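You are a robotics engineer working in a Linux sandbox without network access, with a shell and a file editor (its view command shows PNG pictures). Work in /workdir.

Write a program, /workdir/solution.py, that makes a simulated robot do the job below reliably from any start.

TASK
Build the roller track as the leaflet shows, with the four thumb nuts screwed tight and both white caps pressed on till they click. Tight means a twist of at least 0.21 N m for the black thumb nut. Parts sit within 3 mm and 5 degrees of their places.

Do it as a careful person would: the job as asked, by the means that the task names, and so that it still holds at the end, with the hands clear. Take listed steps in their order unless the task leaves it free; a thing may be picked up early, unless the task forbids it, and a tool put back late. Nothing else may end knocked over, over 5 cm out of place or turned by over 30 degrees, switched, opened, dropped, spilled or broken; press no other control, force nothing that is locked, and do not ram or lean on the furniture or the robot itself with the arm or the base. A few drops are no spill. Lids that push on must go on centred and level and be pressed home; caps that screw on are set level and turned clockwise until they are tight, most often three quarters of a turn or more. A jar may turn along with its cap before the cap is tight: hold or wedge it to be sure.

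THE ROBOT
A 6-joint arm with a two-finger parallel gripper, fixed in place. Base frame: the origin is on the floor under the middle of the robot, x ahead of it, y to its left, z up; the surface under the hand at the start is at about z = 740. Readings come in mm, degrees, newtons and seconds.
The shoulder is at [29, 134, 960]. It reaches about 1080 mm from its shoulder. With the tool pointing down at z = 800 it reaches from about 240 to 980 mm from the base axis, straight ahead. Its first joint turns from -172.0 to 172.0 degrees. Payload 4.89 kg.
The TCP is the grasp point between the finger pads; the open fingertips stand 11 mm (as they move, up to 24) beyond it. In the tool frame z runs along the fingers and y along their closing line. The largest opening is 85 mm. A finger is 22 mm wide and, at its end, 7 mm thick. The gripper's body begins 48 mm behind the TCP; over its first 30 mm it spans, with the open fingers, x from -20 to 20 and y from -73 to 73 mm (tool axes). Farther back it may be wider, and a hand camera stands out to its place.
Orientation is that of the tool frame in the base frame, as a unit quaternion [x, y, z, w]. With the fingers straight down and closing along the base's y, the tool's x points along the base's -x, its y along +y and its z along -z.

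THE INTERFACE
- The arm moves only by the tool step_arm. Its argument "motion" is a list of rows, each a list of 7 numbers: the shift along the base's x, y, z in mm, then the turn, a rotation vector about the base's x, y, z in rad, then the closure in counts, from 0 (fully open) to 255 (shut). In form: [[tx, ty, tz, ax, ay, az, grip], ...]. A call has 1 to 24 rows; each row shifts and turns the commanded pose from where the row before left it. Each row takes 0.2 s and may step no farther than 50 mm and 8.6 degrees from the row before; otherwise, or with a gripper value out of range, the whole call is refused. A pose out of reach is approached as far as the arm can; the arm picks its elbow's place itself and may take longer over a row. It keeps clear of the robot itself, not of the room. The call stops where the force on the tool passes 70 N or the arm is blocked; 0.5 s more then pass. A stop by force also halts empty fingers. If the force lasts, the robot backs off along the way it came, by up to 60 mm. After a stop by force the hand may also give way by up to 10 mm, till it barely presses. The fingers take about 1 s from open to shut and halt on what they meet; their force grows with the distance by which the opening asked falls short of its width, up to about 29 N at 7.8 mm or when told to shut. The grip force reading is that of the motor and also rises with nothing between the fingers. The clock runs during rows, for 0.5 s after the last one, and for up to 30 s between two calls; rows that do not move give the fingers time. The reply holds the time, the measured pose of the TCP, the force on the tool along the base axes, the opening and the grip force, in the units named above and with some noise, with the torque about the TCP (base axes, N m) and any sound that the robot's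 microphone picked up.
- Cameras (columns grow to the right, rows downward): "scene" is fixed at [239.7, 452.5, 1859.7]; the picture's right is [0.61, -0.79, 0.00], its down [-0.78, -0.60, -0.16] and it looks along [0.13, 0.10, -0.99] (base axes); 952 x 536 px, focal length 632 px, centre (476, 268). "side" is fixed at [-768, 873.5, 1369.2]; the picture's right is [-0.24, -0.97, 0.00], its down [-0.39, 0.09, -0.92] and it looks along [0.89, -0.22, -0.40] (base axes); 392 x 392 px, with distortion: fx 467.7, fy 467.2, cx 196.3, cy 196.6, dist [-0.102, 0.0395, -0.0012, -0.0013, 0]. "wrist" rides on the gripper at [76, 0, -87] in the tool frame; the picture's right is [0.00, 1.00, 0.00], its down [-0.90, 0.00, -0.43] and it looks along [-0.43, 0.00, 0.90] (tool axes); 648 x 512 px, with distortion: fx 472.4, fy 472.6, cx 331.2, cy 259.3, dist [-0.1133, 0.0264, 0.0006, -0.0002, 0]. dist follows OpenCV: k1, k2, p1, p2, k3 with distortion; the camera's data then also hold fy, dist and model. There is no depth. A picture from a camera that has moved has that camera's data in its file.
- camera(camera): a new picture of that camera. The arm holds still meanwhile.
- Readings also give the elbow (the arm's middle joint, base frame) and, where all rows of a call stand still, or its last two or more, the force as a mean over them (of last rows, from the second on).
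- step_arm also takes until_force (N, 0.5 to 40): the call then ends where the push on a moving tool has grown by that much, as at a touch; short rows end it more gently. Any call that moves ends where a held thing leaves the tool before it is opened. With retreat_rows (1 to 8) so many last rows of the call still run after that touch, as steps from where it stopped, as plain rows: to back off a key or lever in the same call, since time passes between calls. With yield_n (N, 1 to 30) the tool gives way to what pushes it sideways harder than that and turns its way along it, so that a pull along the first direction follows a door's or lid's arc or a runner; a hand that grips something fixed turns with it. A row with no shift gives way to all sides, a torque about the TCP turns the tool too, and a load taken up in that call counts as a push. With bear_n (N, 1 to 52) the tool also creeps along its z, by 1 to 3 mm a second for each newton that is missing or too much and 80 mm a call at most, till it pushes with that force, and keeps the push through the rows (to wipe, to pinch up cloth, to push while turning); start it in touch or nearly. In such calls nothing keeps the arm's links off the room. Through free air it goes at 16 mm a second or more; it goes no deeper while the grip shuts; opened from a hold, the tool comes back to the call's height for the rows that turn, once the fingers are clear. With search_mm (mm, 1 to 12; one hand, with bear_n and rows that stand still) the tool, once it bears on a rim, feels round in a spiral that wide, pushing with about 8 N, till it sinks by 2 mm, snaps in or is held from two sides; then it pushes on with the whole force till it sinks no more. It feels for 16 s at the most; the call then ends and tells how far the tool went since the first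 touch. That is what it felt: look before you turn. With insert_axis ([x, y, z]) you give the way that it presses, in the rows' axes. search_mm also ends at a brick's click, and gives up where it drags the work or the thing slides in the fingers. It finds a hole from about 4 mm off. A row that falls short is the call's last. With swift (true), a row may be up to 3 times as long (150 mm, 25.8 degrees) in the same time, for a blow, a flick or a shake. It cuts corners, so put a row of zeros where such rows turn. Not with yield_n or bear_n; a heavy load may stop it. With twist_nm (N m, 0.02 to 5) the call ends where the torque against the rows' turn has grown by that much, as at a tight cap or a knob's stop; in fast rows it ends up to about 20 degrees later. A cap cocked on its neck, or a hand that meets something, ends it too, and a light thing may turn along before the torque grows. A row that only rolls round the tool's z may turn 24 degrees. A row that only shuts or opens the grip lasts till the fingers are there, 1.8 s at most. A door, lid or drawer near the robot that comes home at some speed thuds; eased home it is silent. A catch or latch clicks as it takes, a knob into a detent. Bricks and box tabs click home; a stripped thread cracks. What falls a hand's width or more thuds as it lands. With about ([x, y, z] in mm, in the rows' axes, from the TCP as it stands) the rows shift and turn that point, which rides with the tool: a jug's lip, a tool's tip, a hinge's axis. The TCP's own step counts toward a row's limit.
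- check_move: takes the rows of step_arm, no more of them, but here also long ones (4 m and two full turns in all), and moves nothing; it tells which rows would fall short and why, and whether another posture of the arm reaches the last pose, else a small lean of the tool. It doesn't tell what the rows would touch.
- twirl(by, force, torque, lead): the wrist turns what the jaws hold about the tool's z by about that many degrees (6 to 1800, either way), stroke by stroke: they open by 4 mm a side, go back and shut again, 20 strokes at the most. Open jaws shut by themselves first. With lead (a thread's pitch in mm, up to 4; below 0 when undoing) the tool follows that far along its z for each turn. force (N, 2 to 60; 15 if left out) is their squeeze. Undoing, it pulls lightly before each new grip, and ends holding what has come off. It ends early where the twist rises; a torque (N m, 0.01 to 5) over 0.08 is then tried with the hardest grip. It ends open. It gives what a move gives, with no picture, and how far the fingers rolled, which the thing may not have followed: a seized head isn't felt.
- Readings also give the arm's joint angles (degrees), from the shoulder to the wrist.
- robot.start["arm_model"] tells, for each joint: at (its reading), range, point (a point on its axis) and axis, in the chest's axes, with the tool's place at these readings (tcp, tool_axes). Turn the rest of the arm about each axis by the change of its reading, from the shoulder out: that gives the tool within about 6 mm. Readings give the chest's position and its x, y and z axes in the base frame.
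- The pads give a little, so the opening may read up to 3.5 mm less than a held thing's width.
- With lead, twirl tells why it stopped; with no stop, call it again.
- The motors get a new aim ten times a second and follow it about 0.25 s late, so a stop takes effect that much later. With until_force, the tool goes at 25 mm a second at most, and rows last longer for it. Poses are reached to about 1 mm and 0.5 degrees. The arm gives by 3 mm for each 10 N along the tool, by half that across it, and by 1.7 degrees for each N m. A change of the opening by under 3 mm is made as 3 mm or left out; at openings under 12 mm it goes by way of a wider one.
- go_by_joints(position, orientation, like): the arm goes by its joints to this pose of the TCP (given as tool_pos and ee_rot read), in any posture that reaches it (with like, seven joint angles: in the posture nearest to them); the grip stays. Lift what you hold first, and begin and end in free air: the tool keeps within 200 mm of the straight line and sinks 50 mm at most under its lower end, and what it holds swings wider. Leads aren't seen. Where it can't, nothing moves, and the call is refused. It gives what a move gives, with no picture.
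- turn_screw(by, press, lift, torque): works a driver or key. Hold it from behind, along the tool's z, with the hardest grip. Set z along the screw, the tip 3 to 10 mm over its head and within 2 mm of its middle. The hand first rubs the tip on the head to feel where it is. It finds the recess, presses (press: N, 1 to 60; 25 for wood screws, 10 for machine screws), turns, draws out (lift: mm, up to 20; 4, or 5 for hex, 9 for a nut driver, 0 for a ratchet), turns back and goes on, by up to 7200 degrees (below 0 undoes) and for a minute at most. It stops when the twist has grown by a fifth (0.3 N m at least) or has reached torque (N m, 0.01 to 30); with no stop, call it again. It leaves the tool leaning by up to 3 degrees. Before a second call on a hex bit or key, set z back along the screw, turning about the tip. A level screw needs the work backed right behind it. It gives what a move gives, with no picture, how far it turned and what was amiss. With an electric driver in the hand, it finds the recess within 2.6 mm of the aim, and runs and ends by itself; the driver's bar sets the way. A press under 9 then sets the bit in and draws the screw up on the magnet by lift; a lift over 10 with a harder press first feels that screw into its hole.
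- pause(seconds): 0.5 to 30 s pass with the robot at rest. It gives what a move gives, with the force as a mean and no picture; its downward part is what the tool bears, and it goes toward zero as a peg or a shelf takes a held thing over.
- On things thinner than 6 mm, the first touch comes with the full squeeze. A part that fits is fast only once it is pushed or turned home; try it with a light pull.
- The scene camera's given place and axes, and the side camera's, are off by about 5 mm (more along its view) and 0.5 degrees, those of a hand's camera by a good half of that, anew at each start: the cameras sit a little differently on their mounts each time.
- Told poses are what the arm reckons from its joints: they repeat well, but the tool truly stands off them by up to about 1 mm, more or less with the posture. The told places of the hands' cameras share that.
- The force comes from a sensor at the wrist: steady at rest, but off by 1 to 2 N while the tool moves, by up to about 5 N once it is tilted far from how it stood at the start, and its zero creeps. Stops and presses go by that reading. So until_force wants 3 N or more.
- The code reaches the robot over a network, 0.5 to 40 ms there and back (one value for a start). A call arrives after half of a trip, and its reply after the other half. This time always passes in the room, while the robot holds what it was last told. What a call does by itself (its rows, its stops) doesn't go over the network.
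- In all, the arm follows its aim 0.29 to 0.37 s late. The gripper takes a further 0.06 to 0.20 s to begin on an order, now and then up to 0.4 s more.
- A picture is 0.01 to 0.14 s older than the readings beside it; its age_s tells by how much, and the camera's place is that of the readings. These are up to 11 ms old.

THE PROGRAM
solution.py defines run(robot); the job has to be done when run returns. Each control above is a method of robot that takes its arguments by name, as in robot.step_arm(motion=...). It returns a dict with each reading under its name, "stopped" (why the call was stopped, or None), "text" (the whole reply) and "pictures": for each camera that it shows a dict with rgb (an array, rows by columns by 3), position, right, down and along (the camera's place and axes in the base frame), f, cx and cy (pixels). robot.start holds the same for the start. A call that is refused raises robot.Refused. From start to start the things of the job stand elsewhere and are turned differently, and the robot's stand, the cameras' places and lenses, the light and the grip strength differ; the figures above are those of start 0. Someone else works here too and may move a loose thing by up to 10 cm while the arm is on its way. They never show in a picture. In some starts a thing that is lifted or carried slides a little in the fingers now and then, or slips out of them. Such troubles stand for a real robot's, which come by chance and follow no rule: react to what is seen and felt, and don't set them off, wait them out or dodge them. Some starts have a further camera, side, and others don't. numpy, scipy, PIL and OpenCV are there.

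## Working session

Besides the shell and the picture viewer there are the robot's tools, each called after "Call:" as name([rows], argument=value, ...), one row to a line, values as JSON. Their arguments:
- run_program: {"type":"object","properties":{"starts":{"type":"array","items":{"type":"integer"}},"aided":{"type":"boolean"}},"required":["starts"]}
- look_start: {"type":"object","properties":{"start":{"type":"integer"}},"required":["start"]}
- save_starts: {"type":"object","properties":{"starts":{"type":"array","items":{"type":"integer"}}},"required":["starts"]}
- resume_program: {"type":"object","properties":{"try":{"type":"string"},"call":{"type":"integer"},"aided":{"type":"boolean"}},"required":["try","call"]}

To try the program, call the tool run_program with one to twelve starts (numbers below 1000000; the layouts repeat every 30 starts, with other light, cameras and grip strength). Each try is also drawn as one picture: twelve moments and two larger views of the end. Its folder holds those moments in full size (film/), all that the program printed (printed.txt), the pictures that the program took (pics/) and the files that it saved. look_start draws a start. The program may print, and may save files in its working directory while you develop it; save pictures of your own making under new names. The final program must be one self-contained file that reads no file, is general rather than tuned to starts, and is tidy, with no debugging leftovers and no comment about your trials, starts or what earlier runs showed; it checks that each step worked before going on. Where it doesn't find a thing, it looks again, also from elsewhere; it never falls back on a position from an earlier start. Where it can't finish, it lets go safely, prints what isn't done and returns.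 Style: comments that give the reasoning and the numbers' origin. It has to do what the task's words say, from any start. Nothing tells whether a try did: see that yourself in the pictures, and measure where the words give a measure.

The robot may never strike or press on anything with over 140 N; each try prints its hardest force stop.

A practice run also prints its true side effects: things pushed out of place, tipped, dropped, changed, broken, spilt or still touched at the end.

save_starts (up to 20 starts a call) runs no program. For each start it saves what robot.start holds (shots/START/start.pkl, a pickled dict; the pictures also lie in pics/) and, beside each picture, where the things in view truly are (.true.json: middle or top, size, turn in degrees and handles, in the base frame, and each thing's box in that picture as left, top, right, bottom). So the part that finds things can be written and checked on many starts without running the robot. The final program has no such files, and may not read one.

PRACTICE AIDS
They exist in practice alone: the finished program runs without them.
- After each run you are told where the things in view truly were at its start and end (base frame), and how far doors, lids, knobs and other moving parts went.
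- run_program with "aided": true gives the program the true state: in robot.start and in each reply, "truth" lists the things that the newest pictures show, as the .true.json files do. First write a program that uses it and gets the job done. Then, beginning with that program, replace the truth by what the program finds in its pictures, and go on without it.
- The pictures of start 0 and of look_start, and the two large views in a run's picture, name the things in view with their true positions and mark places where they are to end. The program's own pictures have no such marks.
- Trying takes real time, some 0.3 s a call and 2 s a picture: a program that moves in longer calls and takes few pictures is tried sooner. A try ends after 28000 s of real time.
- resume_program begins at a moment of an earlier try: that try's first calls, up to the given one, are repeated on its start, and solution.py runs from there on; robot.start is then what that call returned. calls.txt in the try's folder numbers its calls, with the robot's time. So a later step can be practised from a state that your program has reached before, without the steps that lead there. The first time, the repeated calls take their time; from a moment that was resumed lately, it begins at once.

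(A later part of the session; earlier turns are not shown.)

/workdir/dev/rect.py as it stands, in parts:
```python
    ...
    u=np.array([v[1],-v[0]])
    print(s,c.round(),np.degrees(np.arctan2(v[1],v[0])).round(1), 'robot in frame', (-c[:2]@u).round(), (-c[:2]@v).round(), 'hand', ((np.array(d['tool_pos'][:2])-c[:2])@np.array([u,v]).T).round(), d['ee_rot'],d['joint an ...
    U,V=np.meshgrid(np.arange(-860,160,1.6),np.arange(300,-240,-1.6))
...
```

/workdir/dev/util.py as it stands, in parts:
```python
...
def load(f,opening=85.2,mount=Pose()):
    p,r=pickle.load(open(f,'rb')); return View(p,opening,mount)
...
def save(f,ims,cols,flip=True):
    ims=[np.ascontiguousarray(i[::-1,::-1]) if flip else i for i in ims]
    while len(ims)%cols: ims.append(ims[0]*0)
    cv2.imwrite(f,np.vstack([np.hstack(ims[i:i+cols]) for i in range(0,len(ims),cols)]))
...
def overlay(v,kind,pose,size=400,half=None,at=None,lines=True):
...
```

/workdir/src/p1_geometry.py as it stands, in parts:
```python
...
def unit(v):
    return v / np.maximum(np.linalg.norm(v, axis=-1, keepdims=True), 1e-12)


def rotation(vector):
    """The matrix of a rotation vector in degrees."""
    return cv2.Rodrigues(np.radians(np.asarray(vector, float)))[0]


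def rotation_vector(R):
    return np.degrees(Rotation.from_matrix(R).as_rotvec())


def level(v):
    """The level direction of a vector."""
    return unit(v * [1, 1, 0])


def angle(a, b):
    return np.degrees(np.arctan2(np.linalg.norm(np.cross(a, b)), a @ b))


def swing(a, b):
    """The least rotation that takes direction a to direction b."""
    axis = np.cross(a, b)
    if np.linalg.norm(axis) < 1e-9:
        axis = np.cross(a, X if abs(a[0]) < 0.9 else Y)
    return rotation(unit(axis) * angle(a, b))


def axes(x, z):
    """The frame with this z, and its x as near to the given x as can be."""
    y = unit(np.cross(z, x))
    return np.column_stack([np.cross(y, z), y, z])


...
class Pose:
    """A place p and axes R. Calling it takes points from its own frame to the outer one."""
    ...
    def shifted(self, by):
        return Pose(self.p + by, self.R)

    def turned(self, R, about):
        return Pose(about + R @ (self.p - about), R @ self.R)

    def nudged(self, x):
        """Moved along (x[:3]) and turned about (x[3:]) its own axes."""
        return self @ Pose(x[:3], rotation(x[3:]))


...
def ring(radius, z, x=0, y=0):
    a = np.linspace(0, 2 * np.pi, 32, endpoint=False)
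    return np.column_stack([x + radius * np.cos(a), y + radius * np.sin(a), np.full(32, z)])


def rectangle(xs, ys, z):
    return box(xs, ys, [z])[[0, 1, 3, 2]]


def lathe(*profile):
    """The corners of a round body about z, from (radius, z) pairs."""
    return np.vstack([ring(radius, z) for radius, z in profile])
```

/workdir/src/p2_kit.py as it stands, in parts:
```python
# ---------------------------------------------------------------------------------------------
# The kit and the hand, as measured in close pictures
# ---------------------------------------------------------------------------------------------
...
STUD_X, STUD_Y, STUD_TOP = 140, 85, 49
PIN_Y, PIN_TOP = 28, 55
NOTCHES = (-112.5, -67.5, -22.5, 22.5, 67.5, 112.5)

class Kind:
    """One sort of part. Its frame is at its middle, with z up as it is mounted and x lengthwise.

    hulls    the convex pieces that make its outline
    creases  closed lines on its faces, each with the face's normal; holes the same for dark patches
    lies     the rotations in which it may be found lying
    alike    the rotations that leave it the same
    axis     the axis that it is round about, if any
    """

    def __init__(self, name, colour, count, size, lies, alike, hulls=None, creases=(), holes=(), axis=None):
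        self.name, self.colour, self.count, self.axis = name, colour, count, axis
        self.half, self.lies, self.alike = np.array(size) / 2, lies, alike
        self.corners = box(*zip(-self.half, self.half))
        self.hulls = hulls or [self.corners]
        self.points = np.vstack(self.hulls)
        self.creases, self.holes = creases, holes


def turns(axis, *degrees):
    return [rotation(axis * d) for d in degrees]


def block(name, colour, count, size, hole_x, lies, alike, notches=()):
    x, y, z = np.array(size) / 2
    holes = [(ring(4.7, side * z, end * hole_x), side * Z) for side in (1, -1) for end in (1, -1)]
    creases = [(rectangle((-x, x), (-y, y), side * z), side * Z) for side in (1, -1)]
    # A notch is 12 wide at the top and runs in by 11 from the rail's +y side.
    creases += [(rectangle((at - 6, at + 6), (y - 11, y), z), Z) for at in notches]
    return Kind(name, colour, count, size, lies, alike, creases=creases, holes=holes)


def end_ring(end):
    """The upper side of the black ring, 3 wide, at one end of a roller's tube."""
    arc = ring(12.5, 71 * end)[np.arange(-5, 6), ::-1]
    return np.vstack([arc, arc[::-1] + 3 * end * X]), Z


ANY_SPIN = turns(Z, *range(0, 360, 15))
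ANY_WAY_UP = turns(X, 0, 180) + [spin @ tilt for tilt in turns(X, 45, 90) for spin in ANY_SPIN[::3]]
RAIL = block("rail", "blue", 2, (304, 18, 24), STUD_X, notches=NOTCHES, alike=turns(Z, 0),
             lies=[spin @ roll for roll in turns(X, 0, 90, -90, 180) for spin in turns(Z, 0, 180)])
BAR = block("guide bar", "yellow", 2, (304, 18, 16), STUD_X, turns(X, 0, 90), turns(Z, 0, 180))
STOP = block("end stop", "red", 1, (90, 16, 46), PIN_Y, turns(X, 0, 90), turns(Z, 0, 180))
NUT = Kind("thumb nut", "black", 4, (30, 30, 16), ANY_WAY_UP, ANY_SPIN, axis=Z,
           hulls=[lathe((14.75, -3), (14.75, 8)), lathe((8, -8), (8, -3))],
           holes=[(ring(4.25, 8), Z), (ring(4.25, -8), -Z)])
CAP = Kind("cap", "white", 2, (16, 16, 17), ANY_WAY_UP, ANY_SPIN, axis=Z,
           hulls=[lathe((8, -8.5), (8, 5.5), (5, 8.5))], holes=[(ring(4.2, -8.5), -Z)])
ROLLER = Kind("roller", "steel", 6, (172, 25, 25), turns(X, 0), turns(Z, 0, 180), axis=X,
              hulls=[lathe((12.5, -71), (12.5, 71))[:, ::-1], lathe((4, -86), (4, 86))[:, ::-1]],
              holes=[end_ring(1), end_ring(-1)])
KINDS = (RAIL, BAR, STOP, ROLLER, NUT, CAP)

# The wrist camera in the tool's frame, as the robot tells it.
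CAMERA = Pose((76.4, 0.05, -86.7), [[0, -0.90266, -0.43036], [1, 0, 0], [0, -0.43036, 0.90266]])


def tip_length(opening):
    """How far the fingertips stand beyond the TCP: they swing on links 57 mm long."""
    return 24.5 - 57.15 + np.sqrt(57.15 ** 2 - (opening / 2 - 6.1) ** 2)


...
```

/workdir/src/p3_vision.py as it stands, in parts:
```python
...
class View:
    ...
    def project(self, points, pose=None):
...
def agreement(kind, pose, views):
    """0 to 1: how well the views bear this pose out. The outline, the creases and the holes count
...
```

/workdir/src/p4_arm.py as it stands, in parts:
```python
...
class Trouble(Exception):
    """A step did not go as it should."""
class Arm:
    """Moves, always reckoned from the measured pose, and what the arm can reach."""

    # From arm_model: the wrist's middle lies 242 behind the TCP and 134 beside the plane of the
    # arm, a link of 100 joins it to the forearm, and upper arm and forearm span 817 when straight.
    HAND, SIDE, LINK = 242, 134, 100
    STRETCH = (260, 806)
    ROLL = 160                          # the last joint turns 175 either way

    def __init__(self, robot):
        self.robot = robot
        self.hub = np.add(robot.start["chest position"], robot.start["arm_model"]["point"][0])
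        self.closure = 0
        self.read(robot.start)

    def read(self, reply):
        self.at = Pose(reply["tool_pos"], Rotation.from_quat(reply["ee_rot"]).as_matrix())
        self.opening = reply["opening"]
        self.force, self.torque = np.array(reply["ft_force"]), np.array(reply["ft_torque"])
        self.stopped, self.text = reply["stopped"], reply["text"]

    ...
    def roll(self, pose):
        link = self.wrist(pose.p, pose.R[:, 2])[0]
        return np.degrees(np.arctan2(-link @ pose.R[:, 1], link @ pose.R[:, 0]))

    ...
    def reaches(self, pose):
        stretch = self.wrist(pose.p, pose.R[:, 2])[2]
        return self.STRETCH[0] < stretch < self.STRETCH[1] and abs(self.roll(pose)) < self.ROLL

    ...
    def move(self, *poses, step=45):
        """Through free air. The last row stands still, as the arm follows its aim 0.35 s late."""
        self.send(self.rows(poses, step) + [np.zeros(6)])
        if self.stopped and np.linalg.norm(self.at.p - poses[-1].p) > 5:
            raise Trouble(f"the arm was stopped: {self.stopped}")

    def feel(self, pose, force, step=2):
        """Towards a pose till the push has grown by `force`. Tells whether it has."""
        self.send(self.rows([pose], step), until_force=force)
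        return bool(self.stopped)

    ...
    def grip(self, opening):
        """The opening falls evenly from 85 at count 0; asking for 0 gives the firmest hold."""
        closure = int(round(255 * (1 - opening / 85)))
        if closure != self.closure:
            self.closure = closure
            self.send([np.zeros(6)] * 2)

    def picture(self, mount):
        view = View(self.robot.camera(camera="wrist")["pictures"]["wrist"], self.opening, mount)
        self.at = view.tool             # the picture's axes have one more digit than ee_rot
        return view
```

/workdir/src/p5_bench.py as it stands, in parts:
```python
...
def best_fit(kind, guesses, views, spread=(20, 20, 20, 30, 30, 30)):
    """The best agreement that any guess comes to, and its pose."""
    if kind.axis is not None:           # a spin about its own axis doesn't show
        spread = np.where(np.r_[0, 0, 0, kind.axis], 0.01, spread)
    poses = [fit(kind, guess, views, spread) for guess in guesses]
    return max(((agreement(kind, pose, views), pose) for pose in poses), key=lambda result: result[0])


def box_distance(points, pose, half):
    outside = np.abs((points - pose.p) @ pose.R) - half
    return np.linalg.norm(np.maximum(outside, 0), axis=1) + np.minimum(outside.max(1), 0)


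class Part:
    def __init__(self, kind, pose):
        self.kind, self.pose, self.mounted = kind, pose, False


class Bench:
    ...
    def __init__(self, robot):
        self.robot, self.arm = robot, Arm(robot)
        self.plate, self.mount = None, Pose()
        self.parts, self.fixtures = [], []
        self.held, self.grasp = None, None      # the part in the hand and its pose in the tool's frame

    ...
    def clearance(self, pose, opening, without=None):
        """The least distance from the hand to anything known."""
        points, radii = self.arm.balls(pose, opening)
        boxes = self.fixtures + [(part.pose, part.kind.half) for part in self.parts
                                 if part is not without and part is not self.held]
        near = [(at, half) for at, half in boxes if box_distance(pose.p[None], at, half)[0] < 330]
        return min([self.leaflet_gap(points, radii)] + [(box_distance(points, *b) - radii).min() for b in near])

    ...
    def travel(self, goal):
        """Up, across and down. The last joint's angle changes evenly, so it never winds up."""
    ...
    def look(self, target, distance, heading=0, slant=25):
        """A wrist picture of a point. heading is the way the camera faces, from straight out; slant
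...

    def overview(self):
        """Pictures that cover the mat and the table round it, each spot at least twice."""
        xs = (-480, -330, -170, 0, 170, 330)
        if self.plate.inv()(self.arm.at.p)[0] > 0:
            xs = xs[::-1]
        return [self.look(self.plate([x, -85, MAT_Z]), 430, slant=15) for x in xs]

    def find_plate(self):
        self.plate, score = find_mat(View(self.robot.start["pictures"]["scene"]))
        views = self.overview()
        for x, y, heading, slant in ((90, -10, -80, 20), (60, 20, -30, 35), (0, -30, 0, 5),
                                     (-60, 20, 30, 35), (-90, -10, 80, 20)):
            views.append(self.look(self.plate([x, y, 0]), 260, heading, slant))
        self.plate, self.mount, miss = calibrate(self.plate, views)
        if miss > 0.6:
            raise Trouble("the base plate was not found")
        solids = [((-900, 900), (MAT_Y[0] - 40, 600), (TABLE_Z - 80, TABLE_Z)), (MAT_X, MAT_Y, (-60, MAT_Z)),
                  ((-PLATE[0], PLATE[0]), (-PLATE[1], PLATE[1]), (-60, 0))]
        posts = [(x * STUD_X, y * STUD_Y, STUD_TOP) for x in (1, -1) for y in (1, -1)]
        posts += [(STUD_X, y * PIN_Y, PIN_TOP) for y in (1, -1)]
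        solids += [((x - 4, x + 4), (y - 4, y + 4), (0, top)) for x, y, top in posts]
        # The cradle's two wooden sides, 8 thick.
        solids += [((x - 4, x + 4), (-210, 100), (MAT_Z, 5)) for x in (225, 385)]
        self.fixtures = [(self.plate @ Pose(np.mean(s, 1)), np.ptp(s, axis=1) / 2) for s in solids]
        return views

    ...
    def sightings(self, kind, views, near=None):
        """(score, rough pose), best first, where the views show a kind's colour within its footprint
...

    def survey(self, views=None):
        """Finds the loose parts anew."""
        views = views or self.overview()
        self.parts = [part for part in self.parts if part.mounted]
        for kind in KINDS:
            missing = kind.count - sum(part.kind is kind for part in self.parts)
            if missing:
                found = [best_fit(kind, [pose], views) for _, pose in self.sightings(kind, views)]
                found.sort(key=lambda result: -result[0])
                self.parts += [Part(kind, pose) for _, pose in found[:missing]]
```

```bash
cd /workdir/src && python - <<'E'
s=open('p2_kit.py').read()
a=s.index('class Kind:'); b=s.index('# The wrist camera in')
s=s[:a]+'''def turns(axis, *degrees):
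    return [rotation(axis * d) for d in degrees]


def both(first, then):
    return [b @ a for a in first for b in then]


class Kind:
    """One sort of part. Its frame is at its middle, with z up as it is mounted and x lengthwise.

    band     the range of z in which the pads are to hold it; they always close along its y
    holds    the places along it at which it may be held, towards the camera's side of the hand
    lies     the rotations in which it may be found lying
    alike    the rotations that leave it the same
    axis     the axis that it is round about, if any
    hulls    the convex pieces that make its outline
    creases  closed lines on its faces, each with the face's normal; holes the same for dark patches
    """

    def __init__(self, name, colour, count, size, band, lies, alike, holds=(0,), axis=None,
                 hulls=None, creases=(), holes=()):
        self.name, self.colour, self.count, self.half = name, colour, count, np.array(size) / 2
        self.band, self.holds, self.lies, self.alike, self.axis = band, holds, lies, alike, axis
        self.corners = box(*zip(-self.half, self.half))
        self.hulls, self.creases, self.holes = hulls or [self.corners], creases, holes
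        self.points = np.vstack(self.hulls)
        self.width = size[1]


def block(name, colour, count, size, hole_x, notches=(), **more):
    x, y, z = np.array(size) / 2
    holes = [(ring(4.7, side * z, end * hole_x), side * Z) for side in (1, -1) for end in (1, -1)]
    creases = [(rectangle((-x, x), (-y, y), side * z), side * Z) for side in (1, -1)]
    # A notch is 12 wide at the top and runs in by 11 from the rail's +y side.
    creases += [(rectangle((at - 6, at + 6), (y - 11, y), z), Z) for at in notches]
    return Kind(name, colour, count, size, creases=creases, holes=holes, **more)


def end_ring(end):
    """The upper side of the black ring, 3 wide, at one end of a roller's tube."""
    arc = ring(12.5, 71 * end)[np.arange(-5, 6), ::-1]
    return np.vstack([arc, arc[::-1] + 3 * end * X]), Z


END_FOR_END = turns(Z, 0, 180)
ANY_SPIN = turns(Z, *range(0, 360, 15))
ANY_WAY_UP = turns(X, 0, 180) + both(turns(X, 45, 90), ANY_SPIN[::3])
RAIL = block("rail", "blue", 2, (304, 18, 24), STUD_X, NOTCHES, band=(-6, 12), holds=(0, 45, -45),
             lies=both(turns(X, 0, 90, -90, 180), END_FOR_END), alike=turns(Z, 0))
BAR = block("guide bar", "yellow", 2, (304, 18, 16), STUD_X, band=(-4, 8), holds=(0, 45, -45),
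            lies=turns(X, 0, 90), alike=END_FOR_END)
STOP = block("end stop", "red", 1, (90, 16, 46), PIN_Y, band=(0, 23), lies=turns(X, 0, 90), alike=END_FOR_END)
NUT = Kind("thumb nut", "black", 4, (29, 29, 16), band=(-3, 8), lies=ANY_WAY_UP, alike=ANY_SPIN, axis=Z,
           hulls=[lathe((14.75, -3), (14.75, 8)), lathe((8, -8), (8, -3))],
           holes=[(ring(4.25, 8), Z), (ring(4.25, -8), -Z)])
CAP = Kind("cap", "white", 2, (16, 16, 17), band=(-8.5, 5.5), lies=ANY_WAY_UP, alike=ANY_SPIN, axis=Z,
           hulls=[lathe((8, -8.5), (8, 5.5), (5, 8.5))], holes=[(ring(4.2, -8.5), -Z)])
# A roller is held off its middle, so that the camera sees one end of it.
ROLLER = Kind("roller", "steel", 6, (172, 25, 25), band=(-5, 5), holds=(12,), lies=turns(X, 0), axis=X,
              alike=both(END_FOR_END, turns(X, 0, *range(-30, 31, 4))), holes=[end_ring(1), end_ring(-1)],
              hulls=[lathe((12.5, -71), (12.5, 71))[:, ::-1], lathe((4, -86), (4, 86))[:, ::-1]])
KINDS = (RAIL, BAR, STOP, ROLLER, NUT, CAP)

'''+s[b:]
open('p2_kit.py','w').write(s)

s=open('p5_bench.py').read()
a=s.index('    def survey(')
s=s[:a]+'''    def survey(self, views=None):
        """Finds the loose parts anew. Weak sightings are kept apart, to be looked at if need be."""
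        views = views or self.overview()
        self.parts, self.doubtful = [part for part in self.parts if part.mounted], []
        for kind in KINDS:
            missing = kind.count - sum(part.kind is kind for part in self.parts)
            for rank, (score, pose) in enumerate(self.sightings(kind, views) if missing else []):
                part = Part(kind, best_fit(kind, [pose], views, (8, 8, 3, 3, 3, 3))[1])
                (self.parts if rank < missing and score > 0.55 else self.doubtful).append(part)

    def close_views(self, part):
        """Views from two sides. A long part is seen across, so that both its ends are in the picture."""
        if part.kind.half[0] < 50:
            return [self.look(part.pose.p, 215, heading) for heading in (-45, 0, 45)]
        out, along = level(part.pose.p - self.arm.hub), level(part.pose.R[:, 0])
        across = (np.degrees(np.arctan2(np.cross(out, along)[2], out @ along)) % 180) - 90
        reach = part.kind.half[0]
        return [self.look(part.pose.p + shift * reach * along, 120 + reach, across, slant)
                for shift, slant in ((-0.35, 28), (0.35, 5))]

    def inspect(self, part):
        """Measures a part from close by. Tells whether it is still about where it was thought to be."""
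        kind = part.kind
        for _ in range(2):
            views = self.close_views(part)
            found = [pose for _, pose in self.sightings(kind, views, part.pose.p)]
            if not found:
                return False
            rough = min(found, key=lambda pose: np.linalg.norm(pose.p - part.pose.p))
            centred = np.linalg.norm((rough.p - part.pose.p)[:2]) < 25
            part.pose = rough
            if centred:
                break
        score, pose = best_fit(kind, [rough @ Pose(R=lie) for lie in kind.lies], views)
        part.pose, part.views = squared(kind, pose), views
        return score > 0.55

    def find(self, kind, order=lambda part: 0):
        """A loose part of this kind, freshly measured."""
        for attempt in range(3):
            if attempt:
                self.survey(self.overview(heading=(0, 25, -25)[attempt]))
            sure = sorted((part for part in self.parts if part.kind is kind and not part.mounted), key=order)
            for part in sure + [part for part in self.doubtful if part.kind is kind]:
                self.parts = [other for other in self.parts if other is not part]
                self.doubtful = [other for other in self.doubtful if other is not part]
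                if self.inspect(part):
                    # It may have led to one that is listed already.
                    self.parts = [other for other in self.parts if other.kind is not kind or other.mounted
                                  or np.linalg.norm(other.pose.p - part.pose.p) > 12] + [part]
                    return part
        raise Trouble(f"no loose {kind.name} is to be seen")

'''
s=s.replace('''    def overview(self):''','''    def overview(self, heading=0):''').replace('430, slant=15)','430, heading, 15)')
s=s.replace("self.parts, self.fixtures = [], []","self.parts, self.doubtful, self.fixtures = [], [], []")
s=s.replace("self.kind, self.pose, self.mounted = kind, pose, False","self.kind, self.pose, self.mounted, self.views = kind, pose, False, []")
s=s.replace('''def box_distance(''','''def squared(kind, pose):
    """The same pose with the part's y level if it is round, and its z not downward if it may be either."""
    x, _, z = pose.R.T
    if kind.axis is X:
        return Pose(pose.p, np.roll(axes(Z, x), 1, axis=1)[:, [0, 2, 1]] * [1, -1, 1])
    if kind.axis is Z and abs(z[2]) < 0.999:
        return Pose(pose.p, axes(Z, z))
    if kind in (BAR, STOP) and z[2] < -0.7:
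        return pose.nudged(np.r_[0, 0, 0, 180 * X])
    return pose


def box_distance(''')
s=s.replace("return Pose(pose.p, np.roll(axes(Z, x), 1, axis=1)[:, [0, 2, 1]] * [1, -1, 1])","return Pose(pose.p, axes(x, unit(Z - x * x[2])))")
open('p5_bench.py','w').write(s)
E
cat > p6_handling.py <<'E'

# ---------------------------------------------------------------------------------------------
# Taking parts up and putting them down
# ---------------------------------------------------------------------------------------------

def tilt(pose, up=Z):
    return angle(pose.R[:, 2], up)


def way_out(tool):
    """The direction in which the hand comes and goes: as near to straight up as the pads allow."""
    y = tool.R[:, 1]
    return unit(Z - y * y[2])


def grasps(kind, floors):
    """(cost, the tool's pose in the part's frame) for the ways to hold a part. floors lists, in the
    part's frame, each way that is up while it is held, and how far the pads must keep above its foot."""
    low, high = kind.band
    line = np.linspace(low, high, 15)[:, None] * Z
    pitches = range(-180, 180, 5) if kind.axis is Z else range(-40, 41, 10)
    for pitch, side, along in itertools.product(pitches, (1, -1), kind.holds):
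        z = rotation(Y * pitch) @ -Z
        if any(angle(-z, up) > 67 for up, _ in floors):     # flatter, the gripper's body meets the table
            continue
        x = np.cross(side * Y, z)
        middle = -side * along * X
        tip = middle + (low + high) / 2 * Z + ((high - low) / 2 + 1) * z
        for up, gap in floors * 2:
            tip += up * max(0, (kind.points @ up).min() + gap - (tip @ up - 11 * abs(x @ up)))
        covered = (((line + middle - tip) @ z < 0) & (np.abs((line + middle - tip) @ x) < 11)).mean()
        if covered > 0.3:
            cost = 30 * (1 - covered) + 0.5 * abs(along)
            yield cost, Pose(tip - tip_length(kind.width) * z, np.column_stack([x, side * Y, z]))


class Handling(Bench):
    HOVER = 50

    def hand_cost(self, tool, rise):
        """What speaks against this pose of the hand, or None where it or the pose above is out of reach."""
        if tilt(tool, -Z) > 67 or not (self.arm.reaches(tool) and self.arm.reaches(tool.shifted(rise * way_out(tool)))):
            return None
        return tilt(tool, -Z) + 0.04 * abs(self.arm.roll(tool)) + 0.1 * max(0, abs(self.arm.roll(tool)) - 120)

    def room(self, tool, part, margins):
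        """The first of the margins by which the jaws can stand wider than the part on their way in."""
        for margin in margins:
            if all(self.clearance(tool.shifted(h * way_out(tool)), part.kind.width + margin, part) > 1.5
                   for h in (0, 12, 30)):
                return margin
        return None

    def best_goal(self, part, grasp, goals, rise=HOVER + 15):
        """The best of the (cost, pose) goals for a part that is held so, or None."""
        options = [(cost, self.hand_cost(goal @ grasp, rise), goal) for cost, goal in goals]
        options = sorted(((cost + more, goal) for cost, more, goal in options if more is not None), key=lambda o: o[0])
        return next((option for option in options if self.room(option[1] @ grasp, part, (6,))), None)

    def plan(self, part, goals, gap=3):
        """The best (part's pose, grasp, margin) that also leads to one of the goals, or None."""
        options = []
        for spin in part.kind.alike:
            pose = part.pose @ Pose(R=spin)
            for cost, grasp in grasps(part.kind, [(pose.R[2], 3), (goals[0][1].R[2], gap)]):
                more = self.hand_cost(pose @ grasp, self.HOVER)
                if more is not None:
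                    options.append((cost + more, angle(-grasp.R[:, 2], goals[0][1].R[2]), pose, grasp))
        best, placings = (np.inf, None), {}
        for cost, least, pose, grasp in sorted(options, key=lambda option: option[0] + option[1]):
            if cost + least > best[0]:
                break
            key = tuple(np.round([*grasp.p, *grasp.R[:, 0]], 1))
            if placings.get(key, True) and (margin := self.room(pose @ grasp, part, (16, 11, 7))):
                if key not in placings:
                    placings[key] = self.best_goal(part, grasp, goals)
                if placings[key] and (total := cost + placings[key][0] + 16 - margin) < best[0]:
                    best = total, (pose, grasp, margin)
        return best[1]

    def ease(self, tool, force, way, stages=(12, 4, 0)):
        """Comes up to a pose against `way`, by feel and in stages, as the arm mends a small error
        only while it moves. Tells whether it touched something."""
        return any(self.arm.feel(tool.shifted(h * way), force, 4) for h in stages)

    def take(self, part, pose, grasp, margin):
        """Grips the part and lifts it a little."""
        arm, kind = self.arm, part.kind
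        way = way_out(pose @ grasp)
        self.travel((pose @ grasp).shifted(self.HOVER * way))
        view = arm.picture(self.mount)
        if agreement(kind, fit(kind, pose, [view], (1,) * 6, (4, 3, 2)), [view]) < 0.45:
            raise Trouble(f"the {kind.name} is no longer where it was")
        arm.grip(kind.width + margin)
        arm.move((pose @ grasp).shifted(30 * way))
        if self.ease(pose @ grasp, 6, way, (8, 0)):
            arm.move(arm.at.shifted(self.HOVER * way))
            raise Trouble(f"the fingers met something on their way to the {kind.name}")
        arm.grip(0)
        if not self.holding(kind):
            self.let_go(kind)
            raise Trouble(f"the fingers missed the {kind.name}")
        # The pads turn the part square to them and bring it to their middle.
        held = arm.at.inv() @ pose
        middle = held(grasp.p * [1, 0, 0])
        held = held.turned(swing(held.R[:, 1], grasp.R[1]), middle)
        self.held, self.grasp = part, held.shifted(-held.p[1] * Y)
        arm.move(arm.at.shifted(self.HOVER * way), step=12)
        self.check_hold()

    def holding(self, kind):
        return -4.5 < self.arm.opening - kind.width < 2      # the pads give by up to 3.5

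    def check_hold(self):
        """Looks how the part sits in the fingers. It can only slide and turn in the plane of the pads."""
        kind, view = self.held.kind, self.arm.picture(self.mount)
        if self.holding(kind):
            spread = (0.01 if kind is BAR else 8, 0.3, 8, 0.2, 10, 0.1)
            guesses = [view.tool @ self.grasp]
            score, pose = best_fit(kind, guesses, [view], spread)
            if score > 0.45:
                self.grasp = view.tool.inv() @ pose
                return view
        raise Trouble(f"the {kind.name} is not in the fingers as it should be")

    def let_go(self, kind, margin=7):
        """Opens just enough and withdraws."""
        arm = self.arm
        if self.held:
            self.held.pose, self.held = arm.at @ self.grasp, None
        arm.grip(kind.width + margin)
        arm.move(arm.at.shifted(40 * way_out(arm.at)), step=15)

    def bring(self, goals, rise):
        """Carries the held part to `rise` over the best goal and looks at it again. Gives that goal."""
        option = self.best_goal(self.held, self.grasp.inv(), goals, rise)
        if option is None:
            raise Trouble(f"the {self.held.kind.name} can't be brought to its place as it is held")
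        goal = option[1]
        self.travel((goal @ self.grasp.inv()).shifted(rise * Z))
        self.check_hold()
        return goal

E
cat > p7_job.py <<'E'

# ---------------------------------------------------------------------------------------------
# The leaflet's steps
# ---------------------------------------------------------------------------------------------

class Job(Handling):
    def goals(self, kind, x, y, z, yaw=0):
        place = self.plate @ Pose((x, y, z), rotation(Z * yaw))
        return [(0, place @ Pose(R=spin)) for spin in kind.alike]

    def fetch(self, kind, goals, order=lambda part: 0):
        part = self.find(kind, order)
        plan = self.plan(part, goals)
        if plan is None:
            raise Trouble(f"no way to take the {kind.name}")
        self.take(part, *plan)
        return part

    def onto_posts(self, kind, goals, top):
        part = self.fetch(kind, goals, lambda part: -self.plate.inv()(part.pose.p)[0])
        seat = self.plate.inv()(goals[0][1].p)[2] - kind.half[2]
        goal = self.bring(goals, top - seat + 22)
        tool = goal @ self.grasp.inv()
        rise = top - seat
        self.ease(tool, 5, Z, (rise + 12, rise + 3, rise - 8, -3))
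        left = self.arm.at.p[2] - tool.p[2]
        self.let_go(kind)
        part.mounted = True
        return left

    def roller(self, x):
        goals = self.goals(ROLLER, x, 0, 18, 90)
        part = self.fetch(ROLLER, goals, lambda part: self.plate.inv()(part.pose.p)[1])
        goal = self.bring(goals, 40)
        tool = goal @ self.grasp.inv()
        self.ease(tool, 5, Z, (25, 14, -8))
        left = self.arm.at.p[2] - tool.p[2]
        self.let_go(ROLLER)
        part.mounted = True
        return left

E
cat > /workdir/dev/harness.py <<'E'
"""Development only: logs calls and fits, saves overlays and checkpoints."""
import sys; sys.path.insert(0,'/workdir/dev')
import util
from util import *
import traceback, copy
LOG=open('log.txt','w',buffering=1)
STATE={'n':0,'job':None,'t':0,'img':0}
def log(*a): print(*a,file=LOG)
def loc(p):
    j=STATE['job']; return j.plate.inv()(p) if j is not None and j.plate is not None else np.array(p)
def ploc(pose):
    j=STATE['job']; q=j.plate.inv()@pose; return f'{q.p} {rotation_vector(q.R)}'
class Spy:
    def __init__(s,robot): s._r=robot; s.start=robot.start; s.Refused=robot.Refused
    def __getattr__(s,name):
        f=getattr(s._r,name)
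        def call(**kw):
            r=f(**kw); STATE['n']+=1
            if 'tool_pos' in r:
                STATE['t']=r.get('clock',0); STATE['last']=r
                o={k:v for k,v in kw.items() if k!='motion'}
                j=STATE['job']; R=j.plate.R if j is not None and j.plate is not None else np.eye(3)
                extra=[l for l in r['text'].split('\n') if not l.startswith(('clock','tool_pos','ee_rot','ft_','opening','grip_force','joint angles','elbow','chest'))]
                log(f"   #{STATE['n']} t{r['clock']:.0f} {name if name!='step_arm' else len(kw['motion'])} {o or ''} at {loc(r['tool_pos']).round(1)} F {(np.array(r['ft_force'])@R).round(1)} T {(np.array(r['ft_torque'])@R)} op {r['opening']} {r['stopped'] or ''} {' | '.join(extra)[:300]}")
            elif name=='camera' and kw['camera']=='wrist':
                STATE['pic']=STATE['n']
            return r
        return call
def dump(tag,kind,pose,views):
    STATE['img']+=1; os.makedirs('fits',exist_ok=True)
    ims=[overlay(v,kind,pose,420,half=min(330,np.ptp(v.project(pose(kind.points)),axis=0).max()/2+25)) for v in views[:4]]
    save(f"fits/{STATE['n']:04d}_{tag}.jpg",ims,len(ims))
_bf=util.best_fit
def best_fit_(kind,guesses,views,*a,**k):
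    sc,pose=_bf(kind,guesses,views,*a,**k); who=sys._getframe(1).f_code.co_name
    if who not in('survey','<listcomp>'):
        d=guesses[0].inv()@pose
        log(f'  fit[{who}] {kind.name} {sc:.2f} {ploc(pose)} d={d.p} {rotation_vector(d.R)}'); dump(who,kind,pose,views)
    return sc,pose
util.best_fit=best_fit_
def trace(cls,name,after=None):
    f=getattr(cls,name)
    def g(self,*a,**k):
        t0=time.time(); log(f'> {name}',*[getattr(x,'name',None) or (x.kind.name if isinstance(x,Part) else x if isinstance(x,(int,float,str)) else '') for x in a])
        try: r=f(self,*a,**k)
        except Trouble as e: log(f'! {name}: {e}'); raise
        if after: log(f'< {name} [{time.time()-t0:.1f}s]',after(self,r,*a))
        return r
    setattr(cls,name,g)
trace(Bench,'find_plate',lambda s,r:f'{s.plate.p@rotation(-45*Z)} {rotation_vector(s.plate.R)} mount {s.mount.p} {rotation_vector(s.mount.R)}')
trace(Bench,'survey',lambda s,r,*a:'\n'+'\n'.join(f"     {'?' if p in s.doubtful else 'M' if p.mounted else ' '} {p.kind.name} {ploc(p.pose)}" for p in s.parts+s.doubtful))
trace(Handling,'plan',lambda s,r,*a: None if r is None else f'tool {loc((r[0]@r[1]).p)} tilt {tilt(r[0]@r[1],-Z):.0f} roll {s.arm.roll(r[0]@r[1]):.0f} pitch {tilt(r[1],-Z):.0f} grasp {r[1].p} margin {r[2]}')
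for n in ('take','bring','let_go'): trace(Handling,n)
def checkpoint(job,name):
    P=lambda p:(p.p,p.R); ix=lambda k:KINDS.index(k)
    d=dict(n=STATE['n'],plate=P(job.plate),mount=P(job.mount),closure=job.arm.closure,hub=job.arm.hub,fixtures=[(P(a),b) for a,b in job.fixtures],
        parts=[(ix(p.kind),P(p.pose),p.mounted,p is job.held) for p in job.parts],doubtful=[(ix(p.kind),P(p.pose)) for p in job.doubtful],grasp=job.grasp and P(job.grasp),last={k:v for k,v in STATE['last'].items() if k!='pictures'})
    pickle.dump(d,open(f'cp_{name}.pk','wb')); log(f"=== checkpoint {name} after call {STATE['n']}")
def restore(robot,f,cls=None):
    d=pickle.load(open(f,'rb')); spy=Spy(robot); STATE['last']=d['last']
    spy.start={**d['last'],'chest position':np.zeros(3),'arm_model':{'point':[d['hub']]}}
    job=(cls or Job)(spy); STATE['job']=job; STATE['n']=d['n']
    job.plate,job.mount=Pose(*d['plate']),Pose(*d['mount']); job.arm.closure=d['closure']; job.fixtures=[(Pose(*a),b) for a,b in d['fixtures']]
    for k,p,m,h in d['parts']:
        part=Part(KINDS[k],Pose(*p)); part.mounted=m; job.parts.append(part)
        if h: job.held=part
    job.doubtful=[Part(KINDS[k],Pose(*p)) for k,p in d['doubtful']]; job.grasp=d['grasp'] and Pose(*d['grasp'])
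    return job
def begin(robot):
    job=Job(Spy(robot)); STATE['job']=job; return job
def snap(job,name,cam='scene'):
    cv2.imwrite(name+'.png',job.robot.camera(camera=cam)['pictures'][cam]['rgb'][...,::-1])
E
cat > /workdir/solution.py <<'E'
import sys; sys.path.insert(0,'/workdir/dev')
from harness import *
def run(robot):
    job=begin(robot)
    try:
        job.survey(job.find_plate()); checkpoint(job,'survey')
        for y,yaw in ((1,180),(-1,0)):
            log('LEFT',job.onto_posts(RAIL,job.goals(RAIL,0,y*STUD_Y,12,yaw),STUD_TOP))
        checkpoint(job,'rails')
        for x in NOTCHES: log('LEFT',job.roller(x))
        checkpoint(job,'rollers')
        for y in (1,-1):
            log('LEFT',job.onto_posts(BAR,job.goals(BAR,0,y*STUD_Y,32),STUD_TOP))
        checkpoint(job,'bars')
    except Exception: log(traceback.format_exc()); print('failed')
E
python -c "import sys; print(sys.version); import cv2; print(cv2.__version__)"; cd /tmp && python -c "
import sys; sys.path.insert(0,'/workdir'); import solution"
```

```text
3.13.15 (main, Aug  5 2026, 12:25:43) [GCC 15.3.0]
4.12.0
```

Call:
run_program(starts=[8])

```text
start 8: the program ran to its end; ended at 55 s after 27 calls; force stops 0; side effects: none; picture: runs/007_start8/film.png
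truly, at the start (base frame, mm): notched rail middle [271.0, 653.0, 764.0], turned -135.0 degrees; guide bar middle [197.0, 734.0, 760.0], turned 45.0 degrees; notched rail middle [232.0, 692.0, 764.0], turned 45.0 degrees; guide bar middle [132.0, 774.0, 760.0], turned -122.0 degrees; track roller middle [545.0, 185.0, 766.0], turned 45.0 degrees; track roller middle [584.0, 223.0, 766.0], turned 45.0 degrees; track roller middle [623.0, 262.0, 766.0], turned 45.0 degrees; track roller middle [662.0, 301.0, 766.0], turned 45.0 degrees; track roller middle [701.0, 340.0, 766.0], turned 45.0 degrees; track roller middle [740.0, 379.0, 766.0], turned 45.0 degrees; end stop middle [470.0, 351.0, 775.0], turned -146.0 degrees; black thumb nut middle [458.0, 286.0, 760.0], turned 36.0 degrees; black thumb nut middle [245.0, 545.0, 760.0], turned -92.0 degrees; black thumb nut middle [297.0, 433.0, 760.0], turned 156.0 degrees; black thumb nut middle [345.0, 468.0, 760.0], turned 165.0 degrees; pin cap middle [405.0, 347.0, 760.0], turned 131.0 degrees
truly, at the end (base frame, mm): notched rail middle [271.0, 653.0, 764.0], turned -135.0 degrees; guide bar middle [197.0, 734.0, 760.0], turned 45.0 degrees; notched rail middle [232.0, 692.0, 764.0], turned 45.0 degrees; guide bar middle [132.0, 774.0, 760.0], turned -122.0 degrees; track roller middle [545.0, 185.0, 766.0], turned 45.0 degrees; track roller middle [584.0, 223.0, 766.0], turned 45.0 degrees; track roller middle [623.0, 262.0, 766.0], turned 45.0 degrees; track roller middle [662.0, 301.0, 766.0], turned 45.0 degrees; track roller middle [701.0, 340.0, 766.0], turned 45.0 degrees; track roller middle [740.0, 379.0, 766.0], turned 45.0 degrees; end stop middle [470.0, 351.0, 775.0], turned -146.0 degrees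; black thumb nut middle [458.0, 286.0, 760.0], turned 36.0 degrees; black thumb nut middle [245.0, 545.0, 760.0], turned -92.0 degrees; black thumb nut middle [297.0, 433.0, 760.0], turned 156.0 degrees; black thumb nut middle [345.0, 468.0, 760.0], turned 165.0 degrees; pin cap middle [405.0, 347.0, 760.0], turned 131.0 degrees
failed
```

```bash
cd /workdir; cat runs/007_start8/log.txt | cut -c1-220
```

```text
> find_plate
   #1 t3 8  at [ 296.8 -165.3  291. ] F [-0.5  0.5  0.5] T [-0.06 -0.07  0.03] op 85.3  mean force: [0.29, 0.81, 0.37] | joints allow a turn about the tool's z of: [180.0, -160.0]
   #3 t5 7  at [ 158.2 -172.3  291.5] F [0.1 1.4 0.5] T [-0.18  0.03  0.01] op 85.3  mean force: [0.56, 1.03, 0.19] | joints allow a turn about the tool's z of: [190.0, -160.0]
   #5 t7 7  at [  13.8 -171.8  290.9] F [0.3 1.  0.4] T [-0.12  0.04 -0.02] op 85.3  mean force: [0.58, 1.03, 0.42] | joints allow a turn about the tool's z of: [190.0, -160.0]
   #7 t9 7  at [-134.4 -164.2  291.5] F [-0.   1.   0.7] T [-0.12  0.04 -0.01] op 85.3  mean force: [0.36, 1.26, 0.66] | joints allow a turn about the tool's z of: [180.0, -160.0]
   #9 t11 7  at [-278.7 -155.8  291.7] F [0.2 1.5 0.6] T [-0.18  0.06 -0.03] op 85.3  mean force: [0.79, 1.09, 1.01] | joints allow a turn about the tool's z of: [180.0, -160.0]
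   #11 t13 7  at [-418.7 -148.   290.5] F [-0.2  0.9  0.4] T [-0.11 -0.   -0.01] op 85.3  mean force: [0.49, 1.08, 0.92] | joints allow a turn about the tool's z of: [180.0, -160.0]
   #13 t18 24  at [-34.9 -40.6 168. ] F [-0.4  0.1  0.5] T [-0.01 -0.06 -0.01] op 85.3  joints allow a turn about the tool's z of: [120.0, -230.0]
   #14 t20 7  at [ 48.5 -17.  142.1] F [-0.1 -0.5 -0.2] T [ 0.07 -0.03 -0.01] op 85.3  mean force: [0.09, 0.07, -0.07] | joints allow a turn about the tool's z of: [100.0, -240.0]
   #16 t23 11  at [ 24.6 -48.2 126.8] F [-0.1 -0.4 -0.1] T [ 0.05 -0.01  0.  ] op 85.3  mean force: [-0.3, -0.11, -0.01] | joints allow a turn about the tool's z of: [150.0, -190.0]
   #18 t26 10  at [  0.3 -33.9 148.3] F [-0.1  1.9  0.8] T [-0.2  -0.01 -0.01] op 85.3  mean force: [1.14, 1.29, 0.76] | joints allow a turn about the tool's z of: [180.0, -160.0]
   #20 t29 10  at [ -7.8 -36.9 126.9] F [-0.7 -0.7 -0.4] T [ 0.08 -0.1  -0.02] op 85.3  mean force: [-0.67, 0.01, -0.11] | joints allow a turn about the tool's z of: [220.0, -120.0]
   #22 t31 10  at [-48.6  -5.9 141.9] F [0.1 0.4 0.3] T [-0.06  0.02 -0.01] op 85.3  mean force: [0.11, 0.11, 0.1] | joints allow a turn about the tool's z of: [260.0, -80.0]
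< find_plate [21.9s] [-49.89 709.01 767.97] [  0.   0. -45.] mount [-2.81  2.76  2.18] [ 0.01 -0.17 -0.35]
> survey 
< survey [19.1s] 
       rail [-275.09  -55.39   -1.25] [ 0.2   0.24 90.  ]
       rail [-220.01  -55.28   -1.59] [ 0.08 -0.07 89.99]
       guide bar [-330.17  -50.43   -5.27] [ 0.58  0.69 90.02]
       guide bar [-404.11  -67.5    -5.08] [  1.02   1.15 102.79]
       end stop [ 134.09 -128.21    9.02] [ -0.1   -0.4  169.14]
       roller [ 305.44 -192.15   -0.89] [0.   0.65 0.03]
       roller [305.33  85.28  -0.48] [0.01 0.28 1.88]
       roller [ 305.5  -136.89   -0.97] [0.   0.57 0.05]
       roller [305.33  28.82  -0.67] [-0.    0.83  0.41]
       roller [305.32 -26.37  -1.03] [-0.01  0.94  0.71]
       roller [305.41 -81.82  -0.71] [-0.    0.58  0.21]
       thumb nut [ 171.94 -182.27   -6.15] [-0.15  1.11  0.08]
       thumb nut [ -36.95 -133.27   -5.7 ] [ 3.41 -2.53 -0.17]
       thumb nut [-162.28 -150.04    3.97] [-0.28 -3.15 -0.14]
       thumb nut [ -46.16 -192.35   -6.05] [-0.02  0.67  0.24]
       cap [  30.93 -146.27   -5.29] [ 0.06 -0.09  0.44]
       cap [  90.9  -176.25   -5.29] [0.21 0.48 0.11]
     ? thumb nut [247.2  -24.27  -1.89] [-3.51 -0.4  -2.01]
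     ? thumb nut [ 369.05 -190.69   -8.59] [-0.19  0.46  0.15]
     ? cap [373.93 -79.04  -4.14] [0.12 0.3  0.  ]
     ? cap [ 374.49 -135.78   -4.61] [ 0.83  0.49 -0.09]
=== checkpoint survey after call 23
   #24 t53 7  at [-152.9 -106.8  144.2] F [-0.6  0.4  0.2] T [-0.06 -0.08  0.  ] op 85.3  mean force: [-0.58, 0.63, -0.29] | joints allow a turn about the tool's z of: [250.0, -90.0]
   #26 t55 7  at [-214.2   -2.7  159.1] F [-0.   1.   0.4] T [-0.14  0.04 -0.07] op 85.3  mean force: [1.09, 0.99, 0.75] | joints allow a turn about the tool's z of: [240.0, -100.0]
  fit[inspect] rail 0.80 [-220.72  -55.49   -2.9 ] [-127.13  127.17    0.28] d=[-0.21  0.72 -0.9 ] [  0.03 179.75   0.01]
> plan rail 
< plan [0.0s] None
Traceback (most recent call last):
  File "solution.py", line 8, in run
    log('LEFT',job.onto_posts(RAIL,job.goals(RAIL,0,y*STUD_Y,12,yaw),STUD_TOP))
               ~~~~~~~~~~~~~~^^^^^^^^^^^^^^^^^^^^^^^^^^^^^^^^^^^^^^^^^^^^^^^^^
  File "/workdir/src/p7_job.py", line 20, in onto_posts
    part = self.fetch(kind, goals, lambda part: -self.plate.inv()(part.pose.p)[0])
  File "/workdir/src/p7_job.py", line 15, in fetch
    raise Trouble(f"no way to take the {kind.name}")
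util.Trouble: no way to take the rail
```

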